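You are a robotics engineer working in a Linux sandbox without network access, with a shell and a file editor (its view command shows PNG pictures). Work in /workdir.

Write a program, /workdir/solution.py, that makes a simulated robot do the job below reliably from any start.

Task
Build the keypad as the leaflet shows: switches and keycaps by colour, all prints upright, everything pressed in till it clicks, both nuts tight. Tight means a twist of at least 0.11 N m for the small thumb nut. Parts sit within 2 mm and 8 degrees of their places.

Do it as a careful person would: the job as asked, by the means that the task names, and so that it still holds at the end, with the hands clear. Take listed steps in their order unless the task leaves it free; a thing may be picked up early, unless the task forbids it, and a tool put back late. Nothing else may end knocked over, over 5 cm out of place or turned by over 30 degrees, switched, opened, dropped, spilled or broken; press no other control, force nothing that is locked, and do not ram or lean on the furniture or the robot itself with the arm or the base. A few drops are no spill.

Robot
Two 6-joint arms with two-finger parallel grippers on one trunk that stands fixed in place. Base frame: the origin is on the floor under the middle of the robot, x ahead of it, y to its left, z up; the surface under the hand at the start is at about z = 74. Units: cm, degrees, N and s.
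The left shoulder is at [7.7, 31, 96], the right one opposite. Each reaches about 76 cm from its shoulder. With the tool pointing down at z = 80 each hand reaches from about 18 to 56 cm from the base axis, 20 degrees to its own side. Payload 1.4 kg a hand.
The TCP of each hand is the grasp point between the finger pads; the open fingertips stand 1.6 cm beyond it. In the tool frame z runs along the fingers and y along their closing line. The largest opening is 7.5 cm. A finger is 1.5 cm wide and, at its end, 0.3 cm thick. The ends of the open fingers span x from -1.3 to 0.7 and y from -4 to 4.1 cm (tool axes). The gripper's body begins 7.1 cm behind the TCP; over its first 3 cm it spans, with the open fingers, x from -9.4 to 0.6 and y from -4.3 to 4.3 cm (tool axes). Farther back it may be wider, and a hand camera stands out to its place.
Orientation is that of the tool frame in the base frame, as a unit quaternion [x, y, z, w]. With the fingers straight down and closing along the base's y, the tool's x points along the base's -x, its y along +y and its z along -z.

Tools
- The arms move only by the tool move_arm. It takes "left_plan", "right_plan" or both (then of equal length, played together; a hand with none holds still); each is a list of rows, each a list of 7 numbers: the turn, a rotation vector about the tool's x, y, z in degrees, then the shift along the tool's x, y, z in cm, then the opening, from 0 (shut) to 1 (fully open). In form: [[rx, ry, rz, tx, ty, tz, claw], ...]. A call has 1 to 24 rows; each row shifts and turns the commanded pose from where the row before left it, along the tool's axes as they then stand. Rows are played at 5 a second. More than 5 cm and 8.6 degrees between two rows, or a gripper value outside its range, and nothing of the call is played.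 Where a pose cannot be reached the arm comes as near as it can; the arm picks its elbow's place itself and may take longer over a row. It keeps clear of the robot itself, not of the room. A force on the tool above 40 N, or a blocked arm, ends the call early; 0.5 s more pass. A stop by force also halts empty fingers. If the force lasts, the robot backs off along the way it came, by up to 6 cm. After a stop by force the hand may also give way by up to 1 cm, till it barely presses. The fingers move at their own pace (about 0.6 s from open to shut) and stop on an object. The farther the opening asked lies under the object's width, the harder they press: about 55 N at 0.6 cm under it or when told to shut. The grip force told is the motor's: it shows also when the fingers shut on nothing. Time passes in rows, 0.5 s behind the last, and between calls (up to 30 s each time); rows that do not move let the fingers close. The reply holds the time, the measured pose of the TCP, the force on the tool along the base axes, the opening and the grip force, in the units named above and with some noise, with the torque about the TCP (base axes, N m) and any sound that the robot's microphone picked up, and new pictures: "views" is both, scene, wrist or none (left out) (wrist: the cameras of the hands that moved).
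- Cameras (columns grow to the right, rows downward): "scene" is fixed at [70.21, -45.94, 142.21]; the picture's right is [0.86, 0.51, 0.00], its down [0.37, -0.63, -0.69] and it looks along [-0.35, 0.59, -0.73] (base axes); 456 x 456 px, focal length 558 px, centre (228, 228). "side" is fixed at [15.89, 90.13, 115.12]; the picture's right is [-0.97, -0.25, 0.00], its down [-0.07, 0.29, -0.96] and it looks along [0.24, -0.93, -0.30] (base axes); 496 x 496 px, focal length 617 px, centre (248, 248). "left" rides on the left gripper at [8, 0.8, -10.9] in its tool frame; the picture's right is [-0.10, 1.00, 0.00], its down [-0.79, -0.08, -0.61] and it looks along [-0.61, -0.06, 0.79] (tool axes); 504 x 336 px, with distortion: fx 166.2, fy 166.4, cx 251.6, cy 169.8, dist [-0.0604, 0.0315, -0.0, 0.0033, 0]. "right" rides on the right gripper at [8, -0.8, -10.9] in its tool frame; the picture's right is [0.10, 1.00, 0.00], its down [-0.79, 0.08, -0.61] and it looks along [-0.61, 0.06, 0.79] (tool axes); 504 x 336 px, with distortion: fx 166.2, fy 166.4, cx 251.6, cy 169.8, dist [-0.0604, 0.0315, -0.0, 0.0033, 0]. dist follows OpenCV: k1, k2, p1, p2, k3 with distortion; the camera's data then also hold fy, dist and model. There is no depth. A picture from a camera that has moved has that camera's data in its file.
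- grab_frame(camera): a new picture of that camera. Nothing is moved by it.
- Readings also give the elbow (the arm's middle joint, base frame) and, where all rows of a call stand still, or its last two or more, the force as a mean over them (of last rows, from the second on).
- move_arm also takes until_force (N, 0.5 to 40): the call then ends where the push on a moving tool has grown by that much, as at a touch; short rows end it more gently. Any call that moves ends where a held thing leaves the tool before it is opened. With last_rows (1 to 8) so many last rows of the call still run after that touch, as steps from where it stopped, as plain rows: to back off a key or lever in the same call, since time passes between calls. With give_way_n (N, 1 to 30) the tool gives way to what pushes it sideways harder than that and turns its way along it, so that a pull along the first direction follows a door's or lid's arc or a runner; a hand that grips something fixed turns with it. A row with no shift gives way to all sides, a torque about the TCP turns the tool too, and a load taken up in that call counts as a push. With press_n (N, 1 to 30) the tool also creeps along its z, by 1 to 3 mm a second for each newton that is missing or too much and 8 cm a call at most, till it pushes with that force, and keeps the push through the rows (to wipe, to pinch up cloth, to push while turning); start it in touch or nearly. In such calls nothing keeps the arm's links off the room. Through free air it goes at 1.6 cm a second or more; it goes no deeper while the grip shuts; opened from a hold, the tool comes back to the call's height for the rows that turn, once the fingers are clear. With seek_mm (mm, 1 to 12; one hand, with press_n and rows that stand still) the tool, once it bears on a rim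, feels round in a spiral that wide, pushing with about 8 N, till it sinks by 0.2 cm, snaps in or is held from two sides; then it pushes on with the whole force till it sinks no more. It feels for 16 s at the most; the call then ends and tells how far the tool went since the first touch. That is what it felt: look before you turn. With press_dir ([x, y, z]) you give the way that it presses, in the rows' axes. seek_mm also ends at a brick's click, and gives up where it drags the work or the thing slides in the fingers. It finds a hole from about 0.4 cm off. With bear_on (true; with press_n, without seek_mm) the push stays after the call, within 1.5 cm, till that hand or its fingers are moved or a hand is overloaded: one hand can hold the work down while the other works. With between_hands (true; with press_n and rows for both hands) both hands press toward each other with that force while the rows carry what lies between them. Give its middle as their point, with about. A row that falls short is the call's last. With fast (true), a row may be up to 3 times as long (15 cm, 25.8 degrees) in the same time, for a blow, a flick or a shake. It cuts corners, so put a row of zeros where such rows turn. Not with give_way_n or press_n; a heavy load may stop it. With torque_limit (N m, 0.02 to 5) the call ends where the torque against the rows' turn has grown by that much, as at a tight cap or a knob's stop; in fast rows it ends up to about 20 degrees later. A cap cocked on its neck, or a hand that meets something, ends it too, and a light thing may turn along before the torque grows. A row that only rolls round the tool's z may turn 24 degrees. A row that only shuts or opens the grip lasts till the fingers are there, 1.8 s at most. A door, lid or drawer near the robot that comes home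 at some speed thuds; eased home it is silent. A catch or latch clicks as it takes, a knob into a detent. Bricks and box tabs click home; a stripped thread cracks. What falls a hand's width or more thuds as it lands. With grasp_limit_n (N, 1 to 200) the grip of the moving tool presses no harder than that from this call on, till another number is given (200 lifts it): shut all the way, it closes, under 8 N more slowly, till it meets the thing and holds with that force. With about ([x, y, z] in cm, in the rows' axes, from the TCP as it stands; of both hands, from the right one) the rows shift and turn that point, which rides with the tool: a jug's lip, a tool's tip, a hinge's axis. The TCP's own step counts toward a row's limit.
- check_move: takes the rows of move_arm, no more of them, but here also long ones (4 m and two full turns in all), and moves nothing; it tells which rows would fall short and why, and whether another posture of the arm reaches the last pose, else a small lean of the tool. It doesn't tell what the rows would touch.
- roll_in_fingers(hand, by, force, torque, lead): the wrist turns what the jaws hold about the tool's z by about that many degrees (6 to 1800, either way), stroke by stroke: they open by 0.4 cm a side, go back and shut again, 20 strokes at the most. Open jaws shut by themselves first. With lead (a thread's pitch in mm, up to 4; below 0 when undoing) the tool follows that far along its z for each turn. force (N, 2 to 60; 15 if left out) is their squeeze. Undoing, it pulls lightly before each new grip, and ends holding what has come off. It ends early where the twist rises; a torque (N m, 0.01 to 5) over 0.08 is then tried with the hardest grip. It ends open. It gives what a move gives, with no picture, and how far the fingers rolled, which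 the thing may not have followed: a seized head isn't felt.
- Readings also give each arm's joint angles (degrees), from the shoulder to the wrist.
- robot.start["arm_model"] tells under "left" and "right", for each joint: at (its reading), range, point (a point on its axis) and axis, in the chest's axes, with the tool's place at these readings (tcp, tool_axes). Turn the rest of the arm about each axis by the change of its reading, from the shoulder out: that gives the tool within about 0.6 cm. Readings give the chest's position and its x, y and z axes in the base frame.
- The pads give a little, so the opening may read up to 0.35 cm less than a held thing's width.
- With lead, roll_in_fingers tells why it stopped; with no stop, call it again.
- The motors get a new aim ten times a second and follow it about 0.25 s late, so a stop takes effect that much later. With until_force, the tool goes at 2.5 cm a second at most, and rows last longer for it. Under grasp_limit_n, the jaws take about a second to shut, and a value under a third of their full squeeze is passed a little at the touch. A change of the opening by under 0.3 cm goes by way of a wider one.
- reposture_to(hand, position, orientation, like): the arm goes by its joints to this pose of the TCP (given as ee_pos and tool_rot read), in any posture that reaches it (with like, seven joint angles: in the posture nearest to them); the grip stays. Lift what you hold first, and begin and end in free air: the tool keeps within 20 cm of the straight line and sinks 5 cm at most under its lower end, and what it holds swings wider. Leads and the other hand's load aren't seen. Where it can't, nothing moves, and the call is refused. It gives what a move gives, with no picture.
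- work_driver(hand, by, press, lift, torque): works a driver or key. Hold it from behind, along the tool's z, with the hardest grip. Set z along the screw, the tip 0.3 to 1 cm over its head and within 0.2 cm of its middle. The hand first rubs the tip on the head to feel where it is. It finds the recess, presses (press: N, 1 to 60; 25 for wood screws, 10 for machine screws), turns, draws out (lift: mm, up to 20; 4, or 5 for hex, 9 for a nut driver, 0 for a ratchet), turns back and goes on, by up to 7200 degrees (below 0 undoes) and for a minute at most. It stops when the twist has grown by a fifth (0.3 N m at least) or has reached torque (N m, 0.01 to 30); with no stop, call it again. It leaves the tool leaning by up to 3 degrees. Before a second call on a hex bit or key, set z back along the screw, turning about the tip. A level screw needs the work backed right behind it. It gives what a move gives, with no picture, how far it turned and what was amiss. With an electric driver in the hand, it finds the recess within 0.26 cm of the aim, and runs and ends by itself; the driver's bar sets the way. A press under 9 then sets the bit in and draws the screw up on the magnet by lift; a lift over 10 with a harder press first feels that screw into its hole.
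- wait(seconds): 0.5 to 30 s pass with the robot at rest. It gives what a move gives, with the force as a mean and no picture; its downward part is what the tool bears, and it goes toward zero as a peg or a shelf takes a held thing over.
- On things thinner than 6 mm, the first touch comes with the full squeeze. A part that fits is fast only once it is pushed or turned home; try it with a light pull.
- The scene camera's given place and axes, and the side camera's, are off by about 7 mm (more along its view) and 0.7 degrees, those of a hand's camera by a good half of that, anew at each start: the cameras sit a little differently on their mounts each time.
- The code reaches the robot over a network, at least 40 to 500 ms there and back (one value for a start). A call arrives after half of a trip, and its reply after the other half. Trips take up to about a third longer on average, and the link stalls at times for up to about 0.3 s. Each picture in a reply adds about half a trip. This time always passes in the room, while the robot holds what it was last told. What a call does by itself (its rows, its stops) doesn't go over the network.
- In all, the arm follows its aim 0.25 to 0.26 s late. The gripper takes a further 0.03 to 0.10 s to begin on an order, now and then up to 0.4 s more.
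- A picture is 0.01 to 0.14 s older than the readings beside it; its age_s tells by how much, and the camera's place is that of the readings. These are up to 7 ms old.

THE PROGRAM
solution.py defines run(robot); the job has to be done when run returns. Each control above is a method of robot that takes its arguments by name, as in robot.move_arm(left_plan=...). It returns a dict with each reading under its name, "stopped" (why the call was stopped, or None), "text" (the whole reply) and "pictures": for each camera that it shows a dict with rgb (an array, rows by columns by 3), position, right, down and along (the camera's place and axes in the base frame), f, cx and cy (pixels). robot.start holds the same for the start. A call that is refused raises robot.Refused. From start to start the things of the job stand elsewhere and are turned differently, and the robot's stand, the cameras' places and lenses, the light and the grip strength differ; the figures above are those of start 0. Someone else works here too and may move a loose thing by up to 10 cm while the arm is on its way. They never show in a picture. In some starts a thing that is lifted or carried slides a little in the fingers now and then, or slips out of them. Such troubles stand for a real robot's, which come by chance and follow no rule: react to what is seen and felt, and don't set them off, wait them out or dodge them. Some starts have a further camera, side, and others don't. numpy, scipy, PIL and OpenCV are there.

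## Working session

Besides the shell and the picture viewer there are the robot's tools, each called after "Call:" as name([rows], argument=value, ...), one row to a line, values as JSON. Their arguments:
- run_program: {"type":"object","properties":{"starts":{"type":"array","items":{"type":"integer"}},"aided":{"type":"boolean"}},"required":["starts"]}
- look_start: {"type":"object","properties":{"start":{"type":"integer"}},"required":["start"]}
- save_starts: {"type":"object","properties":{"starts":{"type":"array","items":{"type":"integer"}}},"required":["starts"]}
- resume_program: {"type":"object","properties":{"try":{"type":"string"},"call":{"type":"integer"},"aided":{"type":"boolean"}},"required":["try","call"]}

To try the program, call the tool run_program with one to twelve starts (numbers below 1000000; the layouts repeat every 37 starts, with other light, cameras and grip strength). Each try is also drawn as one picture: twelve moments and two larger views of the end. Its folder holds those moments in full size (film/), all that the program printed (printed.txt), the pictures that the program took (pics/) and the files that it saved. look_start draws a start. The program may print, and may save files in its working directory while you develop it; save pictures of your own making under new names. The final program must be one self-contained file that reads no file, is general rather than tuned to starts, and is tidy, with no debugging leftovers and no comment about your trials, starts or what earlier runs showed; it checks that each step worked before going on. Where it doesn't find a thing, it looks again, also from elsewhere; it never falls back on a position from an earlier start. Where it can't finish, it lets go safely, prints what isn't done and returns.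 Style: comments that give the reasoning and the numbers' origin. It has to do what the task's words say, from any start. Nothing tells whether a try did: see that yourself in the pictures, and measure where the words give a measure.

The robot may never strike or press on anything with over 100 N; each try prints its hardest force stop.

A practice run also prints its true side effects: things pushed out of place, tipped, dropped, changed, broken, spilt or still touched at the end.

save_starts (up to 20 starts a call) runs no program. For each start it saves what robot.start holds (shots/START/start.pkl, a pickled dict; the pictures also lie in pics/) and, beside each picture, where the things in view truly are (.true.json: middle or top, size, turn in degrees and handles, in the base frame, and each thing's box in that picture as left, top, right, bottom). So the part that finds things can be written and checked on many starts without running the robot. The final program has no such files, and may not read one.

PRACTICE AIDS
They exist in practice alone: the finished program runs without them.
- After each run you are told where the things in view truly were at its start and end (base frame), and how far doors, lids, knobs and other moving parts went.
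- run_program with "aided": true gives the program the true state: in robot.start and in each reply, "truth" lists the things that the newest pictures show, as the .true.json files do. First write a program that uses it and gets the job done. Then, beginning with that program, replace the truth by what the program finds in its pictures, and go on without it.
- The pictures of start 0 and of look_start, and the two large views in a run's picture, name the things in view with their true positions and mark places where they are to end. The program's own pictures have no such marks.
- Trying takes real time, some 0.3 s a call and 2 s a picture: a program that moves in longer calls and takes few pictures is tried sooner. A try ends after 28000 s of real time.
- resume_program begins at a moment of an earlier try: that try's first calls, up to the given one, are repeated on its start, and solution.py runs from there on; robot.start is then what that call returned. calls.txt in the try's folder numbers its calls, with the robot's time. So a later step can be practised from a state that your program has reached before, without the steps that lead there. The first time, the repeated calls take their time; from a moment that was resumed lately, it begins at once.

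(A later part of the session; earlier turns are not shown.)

```bash
cd /workdir; cat src/f_world.py src/fa_find.py
```

```text
# ---------------------------------------------------------------- what is where

UPRIGHT = np.array([0.002, 0.002, 1.0, 3.0, 3.0, 0.01])     # spread of a thing that stands on the table
ROUND = UPRIGHT * [1, 1, 0.001, 1, 1, 1]                    # of one whose turn does not show
ANYHOW = np.array([0.3, 0.3, 1.0, 3.0, 3.0, 1.5])           # and of one that may lie on something
SLIP = np.r_[np.full(3, 0.003), np.full(3, 0.07)]           # what the arm's model leaves unexplained


class Thing:
    """A part, the keypad, or a mere spot of colour. `first` is its pose before the newest sightings."""

    def __init__(self, kind, pose, colour=None, spread=None):
        self.kind, self.colour, self.shape = kind, colour, SHAPES.get(kind)
        self.name = f'{colour} {kind}' if kind in ('switch', 'cap') else kind
        self.spread = np.array(spread) if spread else {'board': ANYHOW, 'plate': ANYHOW, 'nut': ROUND, 'knob': ROUND}.get(kind, UPRIGHT)
        self.pose = self.first = pose
        self.votes = np.zeros(len(self.turns()))    # what the pictures say for each of its turns
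        self.sure, self.failures = False, []        # seen from near; the grasps that went wrong

    def turns(self):
        """The poses that differ from its own by the print alone."""
        step = {'cap': 90, 'display': 180, 'controller': 180}.get(self.kind, 360)
        return [self.pose * Pose(R=about_z(yaw)) for yaw in range(0, 360, step)]

    @property
    def upright(self):
        return self.turns()[np.argmax(self.votes)]


def lever(offset):
    """Carries a nudge about one point over to a point that far from it."""
    x, y, z = offset
    A = np.eye(6)
    A[3:, :3] = [[0, z, -y], [-z, 0, x], [y, -x, 0]]
    return A


def both(R):
    return np.kron(np.eye(2), R)


class Sighting:
    """A thing's pose as one picture tells it, kept in the camera's axes. info and pull are the
    curvature and the slope of the picture's evidence at that pose."""

    def __init__(self, shot, thing, pose, info, pull=np.zeros(6)):
        self.shot, self.thing, self.pose = shot, thing, shot.pose.inv() * pose
        B = both(shot.pose.R)
        info, pull = B.T @ info @ B, B.T @ pull
        # A thing that is a little bigger than thought looks like one that is a little nearer.
        ray = np.r_[0, 0, 0, self.pose.p]
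        share = info @ ray / (ray @ info @ ray + (0.002 if thing.kind in LONG_PARTS else 0.03) ** -2)
        self.info, self.pull = info - np.outer(share, info @ ray), pull - share * (ray @ pull)


class Map:
    """The arms' errors and the things' poses, estimated together (an iterated Kalman filter).
    The things are the marks by which the arms are calibrated, better with every picture."""

    def __init__(self, arms):
        self.arms, self.things = arms, []
        self.covariance = block_diag(*[block for arm in arms
                                       for block in (np.diag(Arm.SPREAD ** 2), arm.mount_covariance)])
        self.first = {arm: arm.errors.copy() for arm in arms}

    def places(self, shots=()):
        ends = np.cumsum([27] * len(self.arms) + [6] * (len(self.things) + len(shots)))
        return {key: np.arange(a, b) for key, a, b in zip([*self.arms, *self.things, *shots], [0, *ends], ends)}

    def add(self, thing):
        thing.first = thing.pose
        self.things.append(thing)
        self.covariance = block_diag(self.covariance, np.diag(thing.spread ** 2))

    def drop(self, thing):
        if thing in self.things:
            index = self.places()[thing]
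            self.covariance = np.delete(np.delete(self.covariance, index, 0), index, 1)
            self.things.remove(thing)

    def loosen(self, key, spread):
        """Allow that a thing has moved by about so much since it was last seen."""
        index = self.places()[key]
        self.covariance[index, index] += np.square(spread)

    def adjust(self, sightings, rounds=3, keep=False):
        """Move all estimates to agree with the sightings. keep: count these as known from now on."""
        shots = list(dict.fromkeys(s.shot for s in sightings))
        at, known = self.places(shots), len(self.covariance)
        prior = block_diag(np.linalg.inv(self.covariance), *[np.diag(SLIP ** -2)] * len(shots))
        for k in range(rounds):
            H, rates = prior.copy(), {shot: shot.locate() for shot in shots}
            g = prior @ np.concatenate([self.first[arm] - arm.errors for arm in self.arms]
                                       + [t.first.minus(t.pose) for t in self.things] + [-s.slip for s in shots])
            for s in sightings:
                J = both(s.shot.pose.R.T) @ np.c_[np.eye(6), -lever(s.thing.pose.p - s.shot.pose.p) @ rates[s.shot]]
                miss = s.pose.minus(s.shot.pose.inv() * s.thing.pose)
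                misfit = max(0.0, miss @ s.info @ miss + 2 * miss @ s.pull)
                weight = 1 / (1 + misfit / (20 * 4 ** (rounds - 1 - k)))      # false sightings fade out
                index = np.r_[at[s.thing], at[s.shot.arm], at[s.shot]]
                H[np.ix_(index, index)] += weight * J.T @ s.info @ J
                g[index] += weight * J.T @ (s.info @ miss + s.pull)
            step = np.linalg.solve(H, g)
            for arm in self.arms:
                arm.errors += step[at[arm]]
            for thing in self.things:
                thing.pose = thing.pose.nudged(step[at[thing]])
            for shot in shots:
                shot.slip = shot.slip + step[at[shot]]
        for shot in shots:
            shot.locate()
        if keep:
            self.covariance = np.linalg.inv(H)[:known, :known]
            self.first = {arm: arm.errors.copy() for arm in self.arms}
            for thing in self.things:
                thing.first = thing.pose


# ---------------------------------------------------------------- a first calibration, by spots of colour

def table_colour(shots):
    """The table's colour to one camera: the commonest colour in the middle of the work space."""
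    grid = np.array([(x, y, TABLE) for x in np.arange(30, 56, 0.7) for y in np.arange(-18, 22, 0.7)])
    colours = np.log(5 + np.vstack([sample(cv2.blur(shot.rgb, (3, 3)), pixels[None])[0][shot.clear(pixels, 3)]
                                    for shot in shots for pixels in [shot.project(grid)]]).clip(0))
    centre = np.median(colours, 0)
    for radius in (0.15, 0.1, 0.07):
        off = colours - centre
        centre = np.median(colours[np.linalg.norm(off - 0.7 * off.mean(1, keepdims=True), axis=1) < radius], 0)
    return np.exp(centre) - 5


def tints(colours):
    """Two numbers for hue and saturation and one for brightness, of colours that were divided
    by the table's. The 0.15 keeps the grain of dark things from counting as colour."""
    r, g, b = np.moveaxis(np.maximum(colours, 0), -1, 0)
    level = (r + g + b) / 3 + 0.15
    return np.stack([(r - g) / 2 ** 0.5 / level, (r + g - 2 * b) / 6 ** 0.5 / level, np.log(level / 1.15)], -1)


def spots(shot):
    """(pixel, hue) of the small coloured patches that stand alone on the table."""
    tint = tints(cv2.GaussianBlur(shot.colours, (0, 0), 0.8))
    strength = np.hypot(tint[..., 0], tint[..., 1])
    found = []
    for outline in cv2.findContours((strength > 0.2).astype(np.uint8), cv2.RETR_EXTERNAL, cv2.CHAIN_APPROX_NONE)[0]:
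        outline = outline[:, 0].astype(float)
        if not 12 < len(outline) < 150 or not shot.clear(outline, 2.5).all():
            continue
        middle = cv2.convexHull(outline.astype(np.float32))
        moments = cv2.moments(middle)
        middle = np.array([moments['m10'], moments['m01']]) / max(moments['m00'], 1e-6)
        sides = cv2.minAreaRect(shot.on_level(outline, SPOT_HEIGHT)[:, :2].astype(np.float32))[1]
        around = sample(tint, (middle + 1.9 * (outline - middle))[None])[0]
        on_table = (np.hypot(around[:, 0], around[:, 1]) < 0.08) & (abs(around[:, 2] + 0.1) < 0.35)
        if 1.2 < min(sides) and max(sides) < 3.6 and on_table.mean() > 0.6 and shot.rays(middle)[0, 2] < -0.55:
            hue = sample(tint, (middle + 0.6 * (outline - middle))[None])[0, :, :2].mean(0)
            found.append((middle, unit(hue)))
    return found


SPOT_HEIGHT = TABLE + 0.55


def calibrate(arms, shots):
    """Bring the arms' errors down to a few millimetres, by matching spots from picture to picture."""
    world, sightings = Map(arms), []
    seen = {shot: spots(shot) for shot in shots}

    def match(shot, slack):
        shot.locate()
        if not seen[shot]:
            return []
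        pixels, hues = map(np.array, zip(*seen[shot]))
        places, marks = shot.on_level(pixels, SPOT_HEIGHT), list(world.things)
        offsets = np.array([m.pose.p for m in marks]).reshape(1, -1, 3) - places[:, None]
        offsets[hues @ np.array([m.colour for m in marks]).reshape(-1, 2).T < 0.95] = 99
        # An arm that is 6 degrees off shifts all spots alike, by up to 3 cm: the pairs vote on that shift.
        shifts = np.vstack([np.zeros(3), offsets[np.linalg.norm(offsets, axis=2) < slack]])
        apart = np.linalg.norm(offsets - shifts[:, None, None], axis=3)
        votes = np.exp(-apart.min(2, initial=9) ** 2).sum(1) - 0.15 * np.linalg.norm(shifts, axis=1)
        found = []
        for place, hue, distances in zip(places, hues, apart[np.argmax(votes)]):
            if distances.min(initial=9) < 0.6 + 0.2 * slack:
                mark = marks[np.argmin(distances)]
            else:
                mark = Thing('spot', Pose(place + shifts[np.argmax(votes)]), hue, [1, 1, 1, 5, 5, 0.15])
                world.add(mark)
            ray = place - shot.pose.p
            across = (np.eye(3) - np.outer(unit(ray), unit(ray))) / (0.004 * norm(ray)) ** 2
            found.append(Sighting(shot, mark, Pose(place), block_diag(np.zeros((3, 3)), across)))
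        return found

    for shot in shots:
        sightings += match(shot, 6.0)
        world.adjust(sightings)
    for mark in list(world.things):
        world.drop(mark)
    sightings = [s for shot in shots for s in match(shot, 1.0)]
    world.adjust(sightings)
    for mark in list(world.things):
        world.drop(mark)
    return world


# ---------------------------------------------------------------- finding the parts

CELL = 0.15                                     # cm per pixel of a top view
CORNER, CELLS = np.array([12.0, -45.0]), (440, 600)     # it covers all that either hand can reach


def fuse(shots, points, sharpness=6):
    """The colours at an array of points, as a mean that favours near and steep views, and its weight."""
    total, weights = np.zeros(points.shape, np.float32), np.full(points.shape[:2], 1e-12, np.float32)
    for shot in shots:
        seen = shot.pose.inv()(points).astype(np.float32)
        pixels = shot.pixels(seen)
        height = shot.pose.p[2] - points[..., 2]
        nearness = np.sum(seen * seen, -1) ** -0.5
        weight = shot.clear(pixels, 2.5) * (seen[..., 2] > 3) * (height * nearness) ** sharpness * (20 * nearness) ** 2
        total += sample(shot.colours, pixels) * weight[..., None]
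        weights += weight
    return total / weights[..., None], weights


def top_view(shots, z):
    cells = np.moveaxis(np.indices(CELLS), 0, -1)
    colours, weights = fuse(shots, np.dstack([CORNER + CELL * cells, np.full(CELLS, z)]))
    colours[weights < 0.003] = 1
    return colours


def best_views(shots, pose, shape, n):
    """The n pictures that show most of a thing, most finely."""
    corners = pose(shape.corners())

    def worth(shot):
        seen = shot.pose.inv()(corners)
        clear = shot.clear(shot.pixels(seen), 2) & (seen[:, 2] > 3)
        return clear.mean() ** 3 * (shot.pose.p[2] - pose.p[2]) / norm(shot.pose.p - pose.p) ** 2.5
    worths = [worth(shot) for shot in shots]
    return [shots[k] for k in np.argsort(worths)[::-1][:n] if worths[k] > 0.15 * max(worths)]


def peaks(scores, least, apart, n):
    """(score, cell) of the n highest local maxima."""
    top = (scores > least) & (scores == ndimage.maximum_filter(scores, int(apart / CELL)))
    return sorted(zip(scores[top], map(tuple, np.argwhere(top))), reverse=True)[:n]


def oblongs(view):
    """Poses of the clearest outlines of the keypad's size in a top view, each either way round.
    Edges count by the square of their complex direction, so clutter sums to nothing."""
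    smooth = cv2.GaussianBlur(np.log(view.clip(0.02) + 0.15), (0, 0), 1.0)
    slopes = np.gradient(smooth, axis=0) + 1j * np.gradient(smooth, axis=1)
    edges = np.sum(slopes ** 2, 2) / (np.sum(abs(slopes) ** 2, 2) + 0.03 ** 2)
    edges = fft.fft2(ndimage.gaussian_filter(edges, 1.3).astype(np.complex64))
    outline = mark(rectangle(0, 0, 0, LENGTH + 0.4, WIDTH)).samples
    yaws, scores = np.arange(0, 180, 3), []
    for yaw in yaws:
        template = np.zeros(CELLS, np.complex64)
        cells = np.round(outline[:, :3] @ about_z(yaw).T / CELL).astype(int)
        template[cells[:, 0], cells[:, 1]] = -(outline[:, 3:6] @ about_z(yaw).T @ [1, 1j, 0]) ** 2 / len(cells)
        scores.append(fft.ifft2(edges * np.conj(fft.fft2(template))).real)
    best = np.argmax(scores, 0)
    return [standing(*CORNER + CELL * np.array(cell), yaws[best[cell]] + flip)
            for _, cell in peaks(np.max(scores, 0), 0.15, 3.0, 10) for flip in (0, 180)]


def greenness(view, pose):
    """The part of a long part's face that is green in a top view."""
    points = pose([(x, y, 0) for x in np.arange(-7, 7.1, 0.5) for y in (-2, -1, 0, 1, 2)])
    tint = tints(sample(view, ((points[None, :, :2] - CORNER) / CELL)[..., ::-1]))[0]
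    return np.mean(tint[:, 0] < -0.08)


def stud_glint(shots, pose):
    """How much brighter than the dark floor the base's two studs are in the pictures."""
    points = pose([[(x + dx, y, z) for z in (2.0, 2.4, 2.8, 3.1)] for x, y in STUDS for dx in (-0.1, 0.1, -0.8 * np.sign(x))])
    level = np.log(fuse(shots, points, 2)[0].sum(2) + 0.1).mean(1).reshape(2, 3)
    return float(np.mean(level[:, :2].max(1) - level[:, 2]))


def find_long(shots, thing, taken):
    """The pose of the base, the board or the plate (None if it does not show).
    The top view is sharp at one height only, so the heights of a rest and of the table are tried."""
    loose = thing.spread is ANYHOW
    best = (0.5, None)
    for z in (TABLE + 1.5, TABLE + 0.5):
        view = top_view(shots, z)
        for guess in oblongs(view):
            if any(norm((guess.p - other.p)[:2]) < 3 for other in taken) \
                    or (greenness(view, guess) > 0.7) != (thing.colour == 'green'):
                continue
            guess = guess.raised((z - TABLE - 0.4) * loose)
            views = best_views(shots, guess, thing.shape, 4)
            fit = Fit(views, thing.shape, guess, [0.15, 0.15, 0.1, 1, 1, 0.7] if loose else [0.004, 0.004, 0.1, 1, 1, 0.05], 9)
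            fit = Fit(views, thing.shape, fit.pose, [0.1, 0.1, 0.1, 1, 1, 0.5] if loose else [0.004, 0.004, 0.1, 1, 1, 0.05], 4.5)
            if fit.pose.tilt < 30 and -0.5 < fit.pose.p[2] - TABLE < (2.5 if loose else 0.5) and fit.count > 40:
                score = fit.share + (0.5 * np.clip(stud_glint(views, fit.pose), -0.3, 0.3) if thing.colour == 'black' else 0)
                best = max(best, (score, fit.pose), key=lambda found: found[0])
        if best[0] > 0.65:
            break
    return best[1]


def likeness(tint, colour):
    """1 where a tint is that of a paint; toward 0 elsewhere. Gloss and shade change the
    saturation and the brightness much, the hue little."""
    wanted = tints(np.array(PAINT[colour]))
    strength, off = norm(wanted[:2]), tint - wanted
    along, across = (off[..., :2] @ about_z(np.degrees(np.arctan2(*wanted[1::-1])))[:2, :2]).T
    dark = wanted[2] < -0.7
    return np.exp(-(along.T / (0.04 + 0.06 * dark + 0.35 * strength)) ** 2 - (across.T / (0.035 + 0.06 * dark + 0.08 * strength)) ** 2
                  - (off[..., 2] / (0.22 if colour == 'white' else 0.4)) ** 2)


def ring_mean(image, inner, outer):
    reach = int(outer / CELL)
    distance = CELL * np.hypot(*np.mgrid[-reach:reach + 1, -reach:reach + 1])
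    ring = ((distance >= inner) & (distance <= outer)).astype(np.float32)
    return cv2.filter2D(image.astype(np.float32), -1, ring / ring.sum())


def patches(tint, kind, colour):
    """Places in a top view with a patch of a part's colour and size, and mostly table round it."""
    table = np.exp(-(np.hypot(tint[..., 0], tint[..., 1]) / 0.06) ** 2 - ((tint[..., 2] + 0.1) / 0.45) ** 4)
    own = likeness(tint, colour)
    size, inner, outer = (1.1, 2.2, 2.8) if kind in WINDOWS else (0.8, 1.3, 1.9)
    scores = (ring_mean(own, 0, size) - ring_mean(own, inner, outer)).clip(0) * ring_mean(table, inner, outer)
    return [(score, CORNER + CELL * np.array(cell)) for score, cell in peaks(scores, 0.06, 2.0, 6)]


FACE_STEP = 0.04        # cm per pixel of a straightened face


def face_match(shot, thing, pose):
    """How well a part's top in one picture correlates with its drawing, allowing a shift of 0.16 cm."""
    height, half, drawing = face(thing.kind, thing.colour)
    nx, ny = (np.array(half) / FACE_STEP).astype(int) + 4
    x, y = np.meshgrid(FACE_STEP * np.arange(-nx, nx + 1), FACE_STEP * np.arange(-ny, ny + 1))
    pixels = shot.project(pose(np.dstack([x, y, np.full(x.shape, height)])))
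    if not shot.clear(pixels[4:-4, 4:-4], 0.5).all():
        return None
    canvas = np.full(x.shape, np.mean(PAINT[thing.colour]), np.float32)
    for outline, paint in drawing:
        corners = np.round((outline[:, :2] / FACE_STEP + [nx, ny]) * 16).astype(np.int32)
        cv2.fillPoly(canvas, [corners], float(np.mean(PAINT[paint])), shift=4)
    # The lens blurs by about a pixel: stretch that as the view is stretched.
    spread = np.linalg.inv(np.stack([pixels[ny, nx + 1] - pixels[ny, nx], pixels[ny + 1, nx] - pixels[ny, nx]], 1))
    offsets = np.moveaxis(np.mgrid[-10:11, -10:11][::-1], 0, -1) @ np.linalg.inv(spread).T
    blur = np.exp(-0.5 * np.sum(offsets ** 2, -1) / 0.85 ** 2).astype(np.float32)
    canvas = cv2.filter2D(canvas, -1, blur / blur.sum(), borderType=cv2.BORDER_REPLICATE)
    seen = sample(shot.rgb, pixels).mean(2)
    return float(cv2.matchTemplate(seen, canvas[4:-4, 4:-4], cv2.TM_CCOEFF_NORMED).max())


def vote(shot, thing, turns):
    """Add a picture's evidence on which way a print points: the log likelihood of each correlation,
    weighted more than by the number of pixels, as blur misleads in far pictures."""
    matches = [face_match(shot, thing, pose) for pose in turns] if len(turns) > 1 else [None]
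    if None not in matches:
        ray = shot.pose.p - turns[0].p
        pixels = shot.focal[0] ** 2 * (ray @ turns[0].R[:, 2]) / norm(ray) ** 3
        thing.votes -= (pixels / 100) ** 1.5 * np.log(1 - np.clip(matches, 0, 0.97) ** 2)


# Edge share times face match that a part of each kind reaches as a rule.
USUAL = {'nut': 0.85, 'display': 0.72, 'controller': 0.57, 'switch': 0.65, 'cap': 0.88, 'knob': 0.7}
SYMMETRY = {'cap': 90, 'switch': 90, 'display': 180, 'controller': 180, 'nut': 0, 'knob': 0}     # of the outline


def identify(shots, place):
    """(score, thing): the small part that best explains the pictures at a place. 1 is a usual score."""
    views = best_views(shots, Pose(place), SHAPES['cap'], 3)
    ring = np.array([circle(*place + 1.1 * UP, r) for r in (0.45, 0.6)])
    tint = tints(np.median(fuse(views, ring)[0].reshape(-1, 3), 0))
    fitting = {colour: likeness(tint, colour) for _, colour in SMALL_PARTS}
    best = (0.0, None)
    for kind, colour in dict.fromkeys(SMALL_PARTS):
        if fitting[colour] < 0.15 * max(fitting.values()):
            continue
        thing, period = Thing(kind, Pose(), colour), SYMMETRY[kind]
        fit = max((Fit(views, thing.shape, Pose(place, about_z(yaw)), [1e-3, 1e-3, 0.3 if period else 1e-3, 0.4, 0.4, 0.03], 4.5)
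                   for yaw in range(0, period or 1, 30)), key=lambda fit: fit.count)
        thing.pose = standing(*fit.pose.p[:2], fit.pose.yaw, place[2])
        match = max(np.mean([m for shot in views for m in [face_match(shot, thing, pose)] if m is not None] or [0])
                    for pose in thing.turns())
        score = fit.share * match / USUAL[kind] / (0.8 if colour == 'white' else 1) \
            * (fitting[colour] / max(fitting.values())) ** 0.2
        best = max(best, (score, thing), key=lambda found: found[0])
    return best


def find_small(shots, wanted, known):
    """(score, thing) for all that looks like one of the wanted (kind, colour), best first."""
    tint = tints(top_view(shots, TABLE + 1.1))
    candidates = sorted((patch for kind, colour in dict.fromkeys(wanted) for patch in patches(tint, kind, colour)),
                        key=lambda patch: -patch[0])
    taken, found = [thing.pose.p[:2] for thing in known if thing.kind in SYMMETRY], []
    covered = joined(thing.shape.at(thing.pose) for thing in known if thing.kind not in SYMMETRY)
    for _, place in candidates:
        if all(norm(place - other) > 1.2 for other in taken) \
                and not covered.hides(np.array([[*place, TABLE]]), np.array([*place, TABLE + 20]))[0]:
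            taken.append(place)
            found.append(identify(shots, np.r_[place, TABLE]))
    return sorted((f for f in found if f[1] and (f[1].kind, f[1].colour) in wanted), key=lambda f: -f[0])
```

```bash
cd /workdir; cat exp/x3.py exp/x4.py exp/x2.py; cat tools/rep.py; ls runs | tail -30
```

```text
def restore(robot,run,n):
    D=pickle.load(open(f'/workdir/runs/{run}/dev.pkl','rb')); robot.start={**D['model'],**robot.start}
    robot=Counted(robot); job=Job(robot)
    for arm in job.arms:
        s=[s for s in D['shots'] if s['n']<=n and s['arm']==arm.name][-1]; arm.errors=s['errors']; arm.slip=s['slip']
    s=[s for s in D['shots'] if s['n']<=n][-1]; t=[t for t in s['things'] if t[0]=='base'][0]; job.pad.pose=Pose(t[2],t[3])
    return job,[a for a in job.arms if a.name==s['arm']][0]
def true(job,arm,words):
    arm.robot.move_arm(**{arm.name+'_plan':[[0]*6+[arm.claw]]},views='wrist'); T=arm.robot.truth; B=[t for t in T if t['name']=='keypad base'][0]; B=standing(*B['centre'][:2],B['yaw'])
    say('  TRUE',[(t['name'],B.inv()(t['centre'])[:2].round(1).tolist(),round(t['foot_top_z'][0]-74,2),round(wrap(t['yaw']-B.yaw)),t['tilt']) for t in T if words in t['name'] and norm(B.inv()(t['centre'])[:2])<6])
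def run(robot):
    job,arm=restore(robot,'026_start28',688); arm.rebase(); true(job,arm,'yellow')
    pose=job.pad.pose*Pose([*KEYS[2],3.1]); g=Grasp(arm,SPECS['cap'].handle,0,0)
    gs=[Grasp(arm,SPECS['cap'].handle,h,0) for h in(0,180)]; g=min(gs,key=lambda g:norm(g.at(pose).minus(arm.tool)[:3]))
    arm.claw=2.9/7.5; arm.move(g.at(pose).raised(2.5)); job.lower(arm,g.at(pose).raised(0.2)); arm.grip(0,grasp_limit_n=200); say('gripped',arm.opening,heard(arm))
    z=arm.tool.p[2]; xy=arm.tool.p[:2]
    def presses(fs):
        for f in fs:
            arm.press(z-0.2,f); say('  press',f,arm.tool.p[2]-z,arm.tool.p[:2]-xy,arm.force,heard(arm))
            if 'snap' in heard(arm): return True
    presses((6,))
    base=arm.aim; axis=Pose(arm.aim(arm.tool.inv()(pose([0,0,0.3]))))
    def motion(name,poses):
        pops=job.ear.pops
        for k,p in enumerate(poses):
            arm.follow([p],1); say('  ',name,k,np.degrees(arm.read.minus(base)[:3]),arm.read.minus(base)[3:],arm.force,arm.reply[arm.name+'_torque'],arm.opening,heard(arm))
            if job.ear.pops>pops: break
        true(job,arm,' key'); arm.follow([base],1); say('back',heard(arm)); true(job,arm,'yellow')
        return job.ear.pops>pops
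    motion('twist',[axis*Pose(R=about_z(a))*axis.inv()*base for a in range(6,22,2)])
    arm.ease(); arm.rise(0.8); say('rose',heard(arm)); true(job,arm,' key'); job.lower(arm,Pose([*xy,z+0.3],arm.tool.R)); presses((4,)); true(job,arm,'yellow')
    arm.ease(); arm.grip(2.9); say('open',heard(arm)); arm.rise(2.5); true(job,arm,'yellow')
    part=Seated(Thing('cap',pose,'yellow'),Pose([*KEYS[2],3.1]),g); job.hold=None
    for _ in range(2):
        job.poke(part,np.array([0.1,0.1,0])*0); true(job,arm,'yellow')
    return

    presses((5,9,14)); arm.ease()
    arm.grip(2.9); say('open',heard(arm)); arm.rise(2.5); true(job,arm,'yellow')
def restore(robot,run,n):
    D=pickle.load(open(f'/workdir/runs/{run}/dev.pkl','rb')); robot.start={**D['model'],**robot.start}
    robot=Counted(robot); job=Job(robot)
    for arm in job.arms:
        s=[s for s in D['shots'] if s['n']<=n and s['arm']==arm.name][-1]; arm.errors=s['errors']; arm.slip=s['slip']
    s=[s for s in D['shots'] if s['n']<=n][-1]; t=[t for t in s['things'] if t[0]=='base'][0]; job.pad.pose=Pose(t[2],t[3])
    return job,[a for a in job.arms if a.name==s['arm']][0]
def true(job,arm,words):
    arm.robot.move_arm(**{arm.name+'_plan':[[0]*6+[arm.claw]]},views='wrist'); T=arm.robot.truth; B=[t for t in T if t['name']=='keypad base'][0]; B=standing(*B['centre'][:2],B['yaw'])
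    say('  TRUE',[(t['name'],B.inv()(t['centre'])[:2].round(1).tolist(),round(t['foot_top_z'][0]-74,2),round(wrap(t['yaw']-B.yaw)),t['tilt']) for t in T if words in t['name'] and norm(B.inv()(t['centre'])[:2])<6])
def run(robot):
    job,arm=restore(robot,'026_start28',688); arm.rebase(); true(job,arm,'yellow')
    pose=job.pad.pose*Pose([*KEYS[2],3.1]); g=Grasp(arm,SPECS['cap'].handle,0,0)
    gs=[Grasp(arm,SPECS['cap'].handle,h,0) for h in(0,180)]; g=min(gs,key=lambda g:norm(g.at(pose).minus(arm.tool)[:3]))
    arm.claw=2.9/7.5; arm.move(g.at(pose).raised(2.5)); job.lower(arm,g.at(pose).raised(0.2)); arm.grip(0,grasp_limit_n=200); say('gripped',arm.opening,heard(arm))
    z=arm.tool.p[2]; xy=arm.tool.p[:2]
    def presses(fs):
        for f in fs:
            arm.press(z-0.2,f); say('  press',f,arm.tool.p[2]-z,arm.tool.p[:2]-xy,arm.force,heard(arm))
            if 'snap' in heard(arm): return True
    presses((6,))
    base=arm.aim; axis=Pose(arm.aim(arm.tool.inv()(pose([0,0,0.3]))))
    def motion(name,poses):
        pops=job.ear.pops
        for k,p in enumerate(poses):
            arm.follow([p],1); say('  ',name,k,np.degrees(arm.read.minus(base)[:3]),arm.read.minus(base)[3:],arm.force,arm.reply[arm.name+'_torque'],arm.opening,heard(arm))
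            if job.ear.pops>pops: break
        true(job,arm,' key'); arm.follow([base],1); say('back',heard(arm)); true(job,arm,'yellow')
        return job.ear.pops>pops
    presses((20,)); base=arm.aim; axis=Pose(arm.aim(arm.tool.inv()(pose([0,0,0.0]))),pose.R)
    motion('tilt',[axis*Pose(R=about_x(a))*axis.inv()*base for a in range(2,20,2)])
    arm.ease(); arm.rise(0.8); say('rose',heard(arm)); true(job,arm,' key'); job.lower(arm,Pose([*xy,z+0.3],arm.tool.R)); presses((4,)); true(job,arm,'yellow')
    arm.ease(); arm.grip(2.9); say('open',heard(arm)); arm.rise(2.5); true(job,arm,'yellow')
    part=Seated(Thing('cap',pose,'yellow'),Pose([*KEYS[2],3.1]),g); job.hold=None
    for _ in range(2):
        job.poke(part,np.array([0.1,0.1,0])*0); true(job,arm,'yellow')
    return

    presses((5,9,14)); arm.ease()
    arm.grip(2.9); say('open',heard(arm)); arm.rise(2.5); true(job,arm,'yellow')
def restore(robot,run,n):
    D=pickle.load(open(f'/workdir/runs/{run}/dev.pkl','rb')); robot.start={**D['model'],**robot.start}
    robot=Counted(robot); job=Job(robot)
    for arm in job.arms:
        s=[s for s in D['shots'] if s['n']<=n and s['arm']==arm.name][-1]; arm.errors=s['errors']; arm.slip=s['slip']
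    s=[s for s in D['shots'] if s['n']<=n][-1]; t=[t for t in s['things'] if t[0]=='base'][0]; job.pad.pose=Pose(t[2],t[3])
    return job,[a for a in job.arms if a.name==s['arm']][0]
def true(job,arm,words):
    arm.robot.move_arm(**{arm.name+'_plan':[[0]*6+[arm.claw]]},views='wrist'); T=arm.robot.truth; B=[t for t in T if t['name']=='keypad base'][0]; B=standing(*B['centre'][:2],B['yaw'])
    say('  TRUE',[(t['name'],B.inv()(t['centre'])[:2].round(1).tolist(),round(t['foot_top_z'][0]-74,2),round(wrap(t['yaw']-B.yaw)),t['tilt']) for t in T if words in t['name']])
def run(robot):
    job,arm=restore(robot,'026_start28',688); arm.rebase(); true(job,arm,'yellow')
    pose=job.pad.pose*Pose([*KEYS[2],3.1]); g=Grasp(arm,SPECS['cap'].handle,0,0)
    gs=[Grasp(arm,SPECS['cap'].handle,h,0) for h in(0,180)]; g=min(gs,key=lambda g:norm(g.at(pose).minus(arm.tool)[:3]))
    arm.claw=2.9/7.5; arm.move(g.at(pose).raised(2.5)); job.lower(arm,g.at(pose).raised(0.2)); arm.grip(0,grasp_limit_n=200); say('gripped',arm.opening,heard(arm))
    z=arm.tool.p[2]; xy=arm.tool.p[:2]
    def presses(fs):
        for f in fs:
            arm.press(z-0.2,f); say('  press',f,arm.tool.p[2]-z,arm.tool.p[:2]-xy,arm.force,heard(arm))
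            if 'snap' in heard(arm): return True
    ok=presses((5,9,14,20,28))
    arm.ease(); true(job,arm,'yellow')
    for h in(0.25,0.5):
        if ok: break
        q=arm.joints.copy()
        for f in range(0,12):
            arm.glide(q+arm.lead(q,-f),1,1); say('   pull',f,'rose',float(arm.tool.p[2]-z),'F',arm.force,heard(arm))
            if arm.tool.p[2]-z>h-0.15: break
        true(job,arm,'yellow'); ok=presses((5,9,14,20)); arm.ease(); true(job,arm,'yellow')
    arm.grip(2.9); say('open',heard(arm)); arm.rise(2.5); true(job,arm,'key')
#!/usr/bin/env python
"""compact report of a batch: python tools/rep.py 022 [starts]"""
import sys,glob,re
run=sys.argv[1]; only=sys.argv[2:]
AB={'board':'Bo','plate':'Pl','nut':'Nu','display':'Di','controller':'Co','knob':'Kn'}
for d in sorted(glob.glob(f'/workdir/runs/{run}_start*'),key=lambda s:int(s.split('start')[1])):
    s=d.split('start')[1]
    if only and s not in only: continue
    try: L=open(d+'/log.txt').read().split('\n')
    except: print(s,'no log'); continue
    out=[];taps=0;ev='';last=''
    for l in L:
        if '[n ' in l: last=l[l.rindex('[n '):]
        if 'tap aim' in l: taps+=1
        if 'set down' in l: ev+='v'
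        if l.startswith('   poke') and out: out[-1]+='p'+('*' if 'snap' in l else '')
        if 'pop' in l: ev+='(pop)'
        if l.startswith('  twist') and out: out[-1]+='+' if 'torque' in l else '-'
        if 'TROUBLE' in l: ev+='!('+' '.join(re.sub(r'\[n .*','',l.split('TROUBLE')[1]).split()[-3:])+')'
        if 'GAVE UP' in l: out.append(ev+'GAVEUP:'+' '.join(l.split()[2:4])); ev='';taps=0
        if '  search' in l: ev+='s'
        if '!!' in l and 'torque grew' not in l: ev+='!!'
        if l.startswith('  IN '):
            w=l.split(); nm=AB.get(w[1]) or w[2][0].upper()+w[1][0]; a=w[2] if w[1] in AB else w[3]
            out.append(f'{nm}{a[0].upper()}{taps}{ev}'); taps=0; ev=''
        if l.startswith('  stopped'): out.append('scr'+l.split()[1]+ev); ev=''
    print(s,' '.join(out),ev,last)
025_start14
025_start17
025_start19
025_start22
025_start24
025_start28
025_start31
025_start47
025_start53
025_start71
025_start74
025_start81
026_start14
026_start17
026_start19
026_start22
026_start24
026_start28
026_start31
026_start47
026_start53
026_start71
026_start74
026_start81
027_start28
028_start28
029_start28
030_start28
031_start28
032_start28
```

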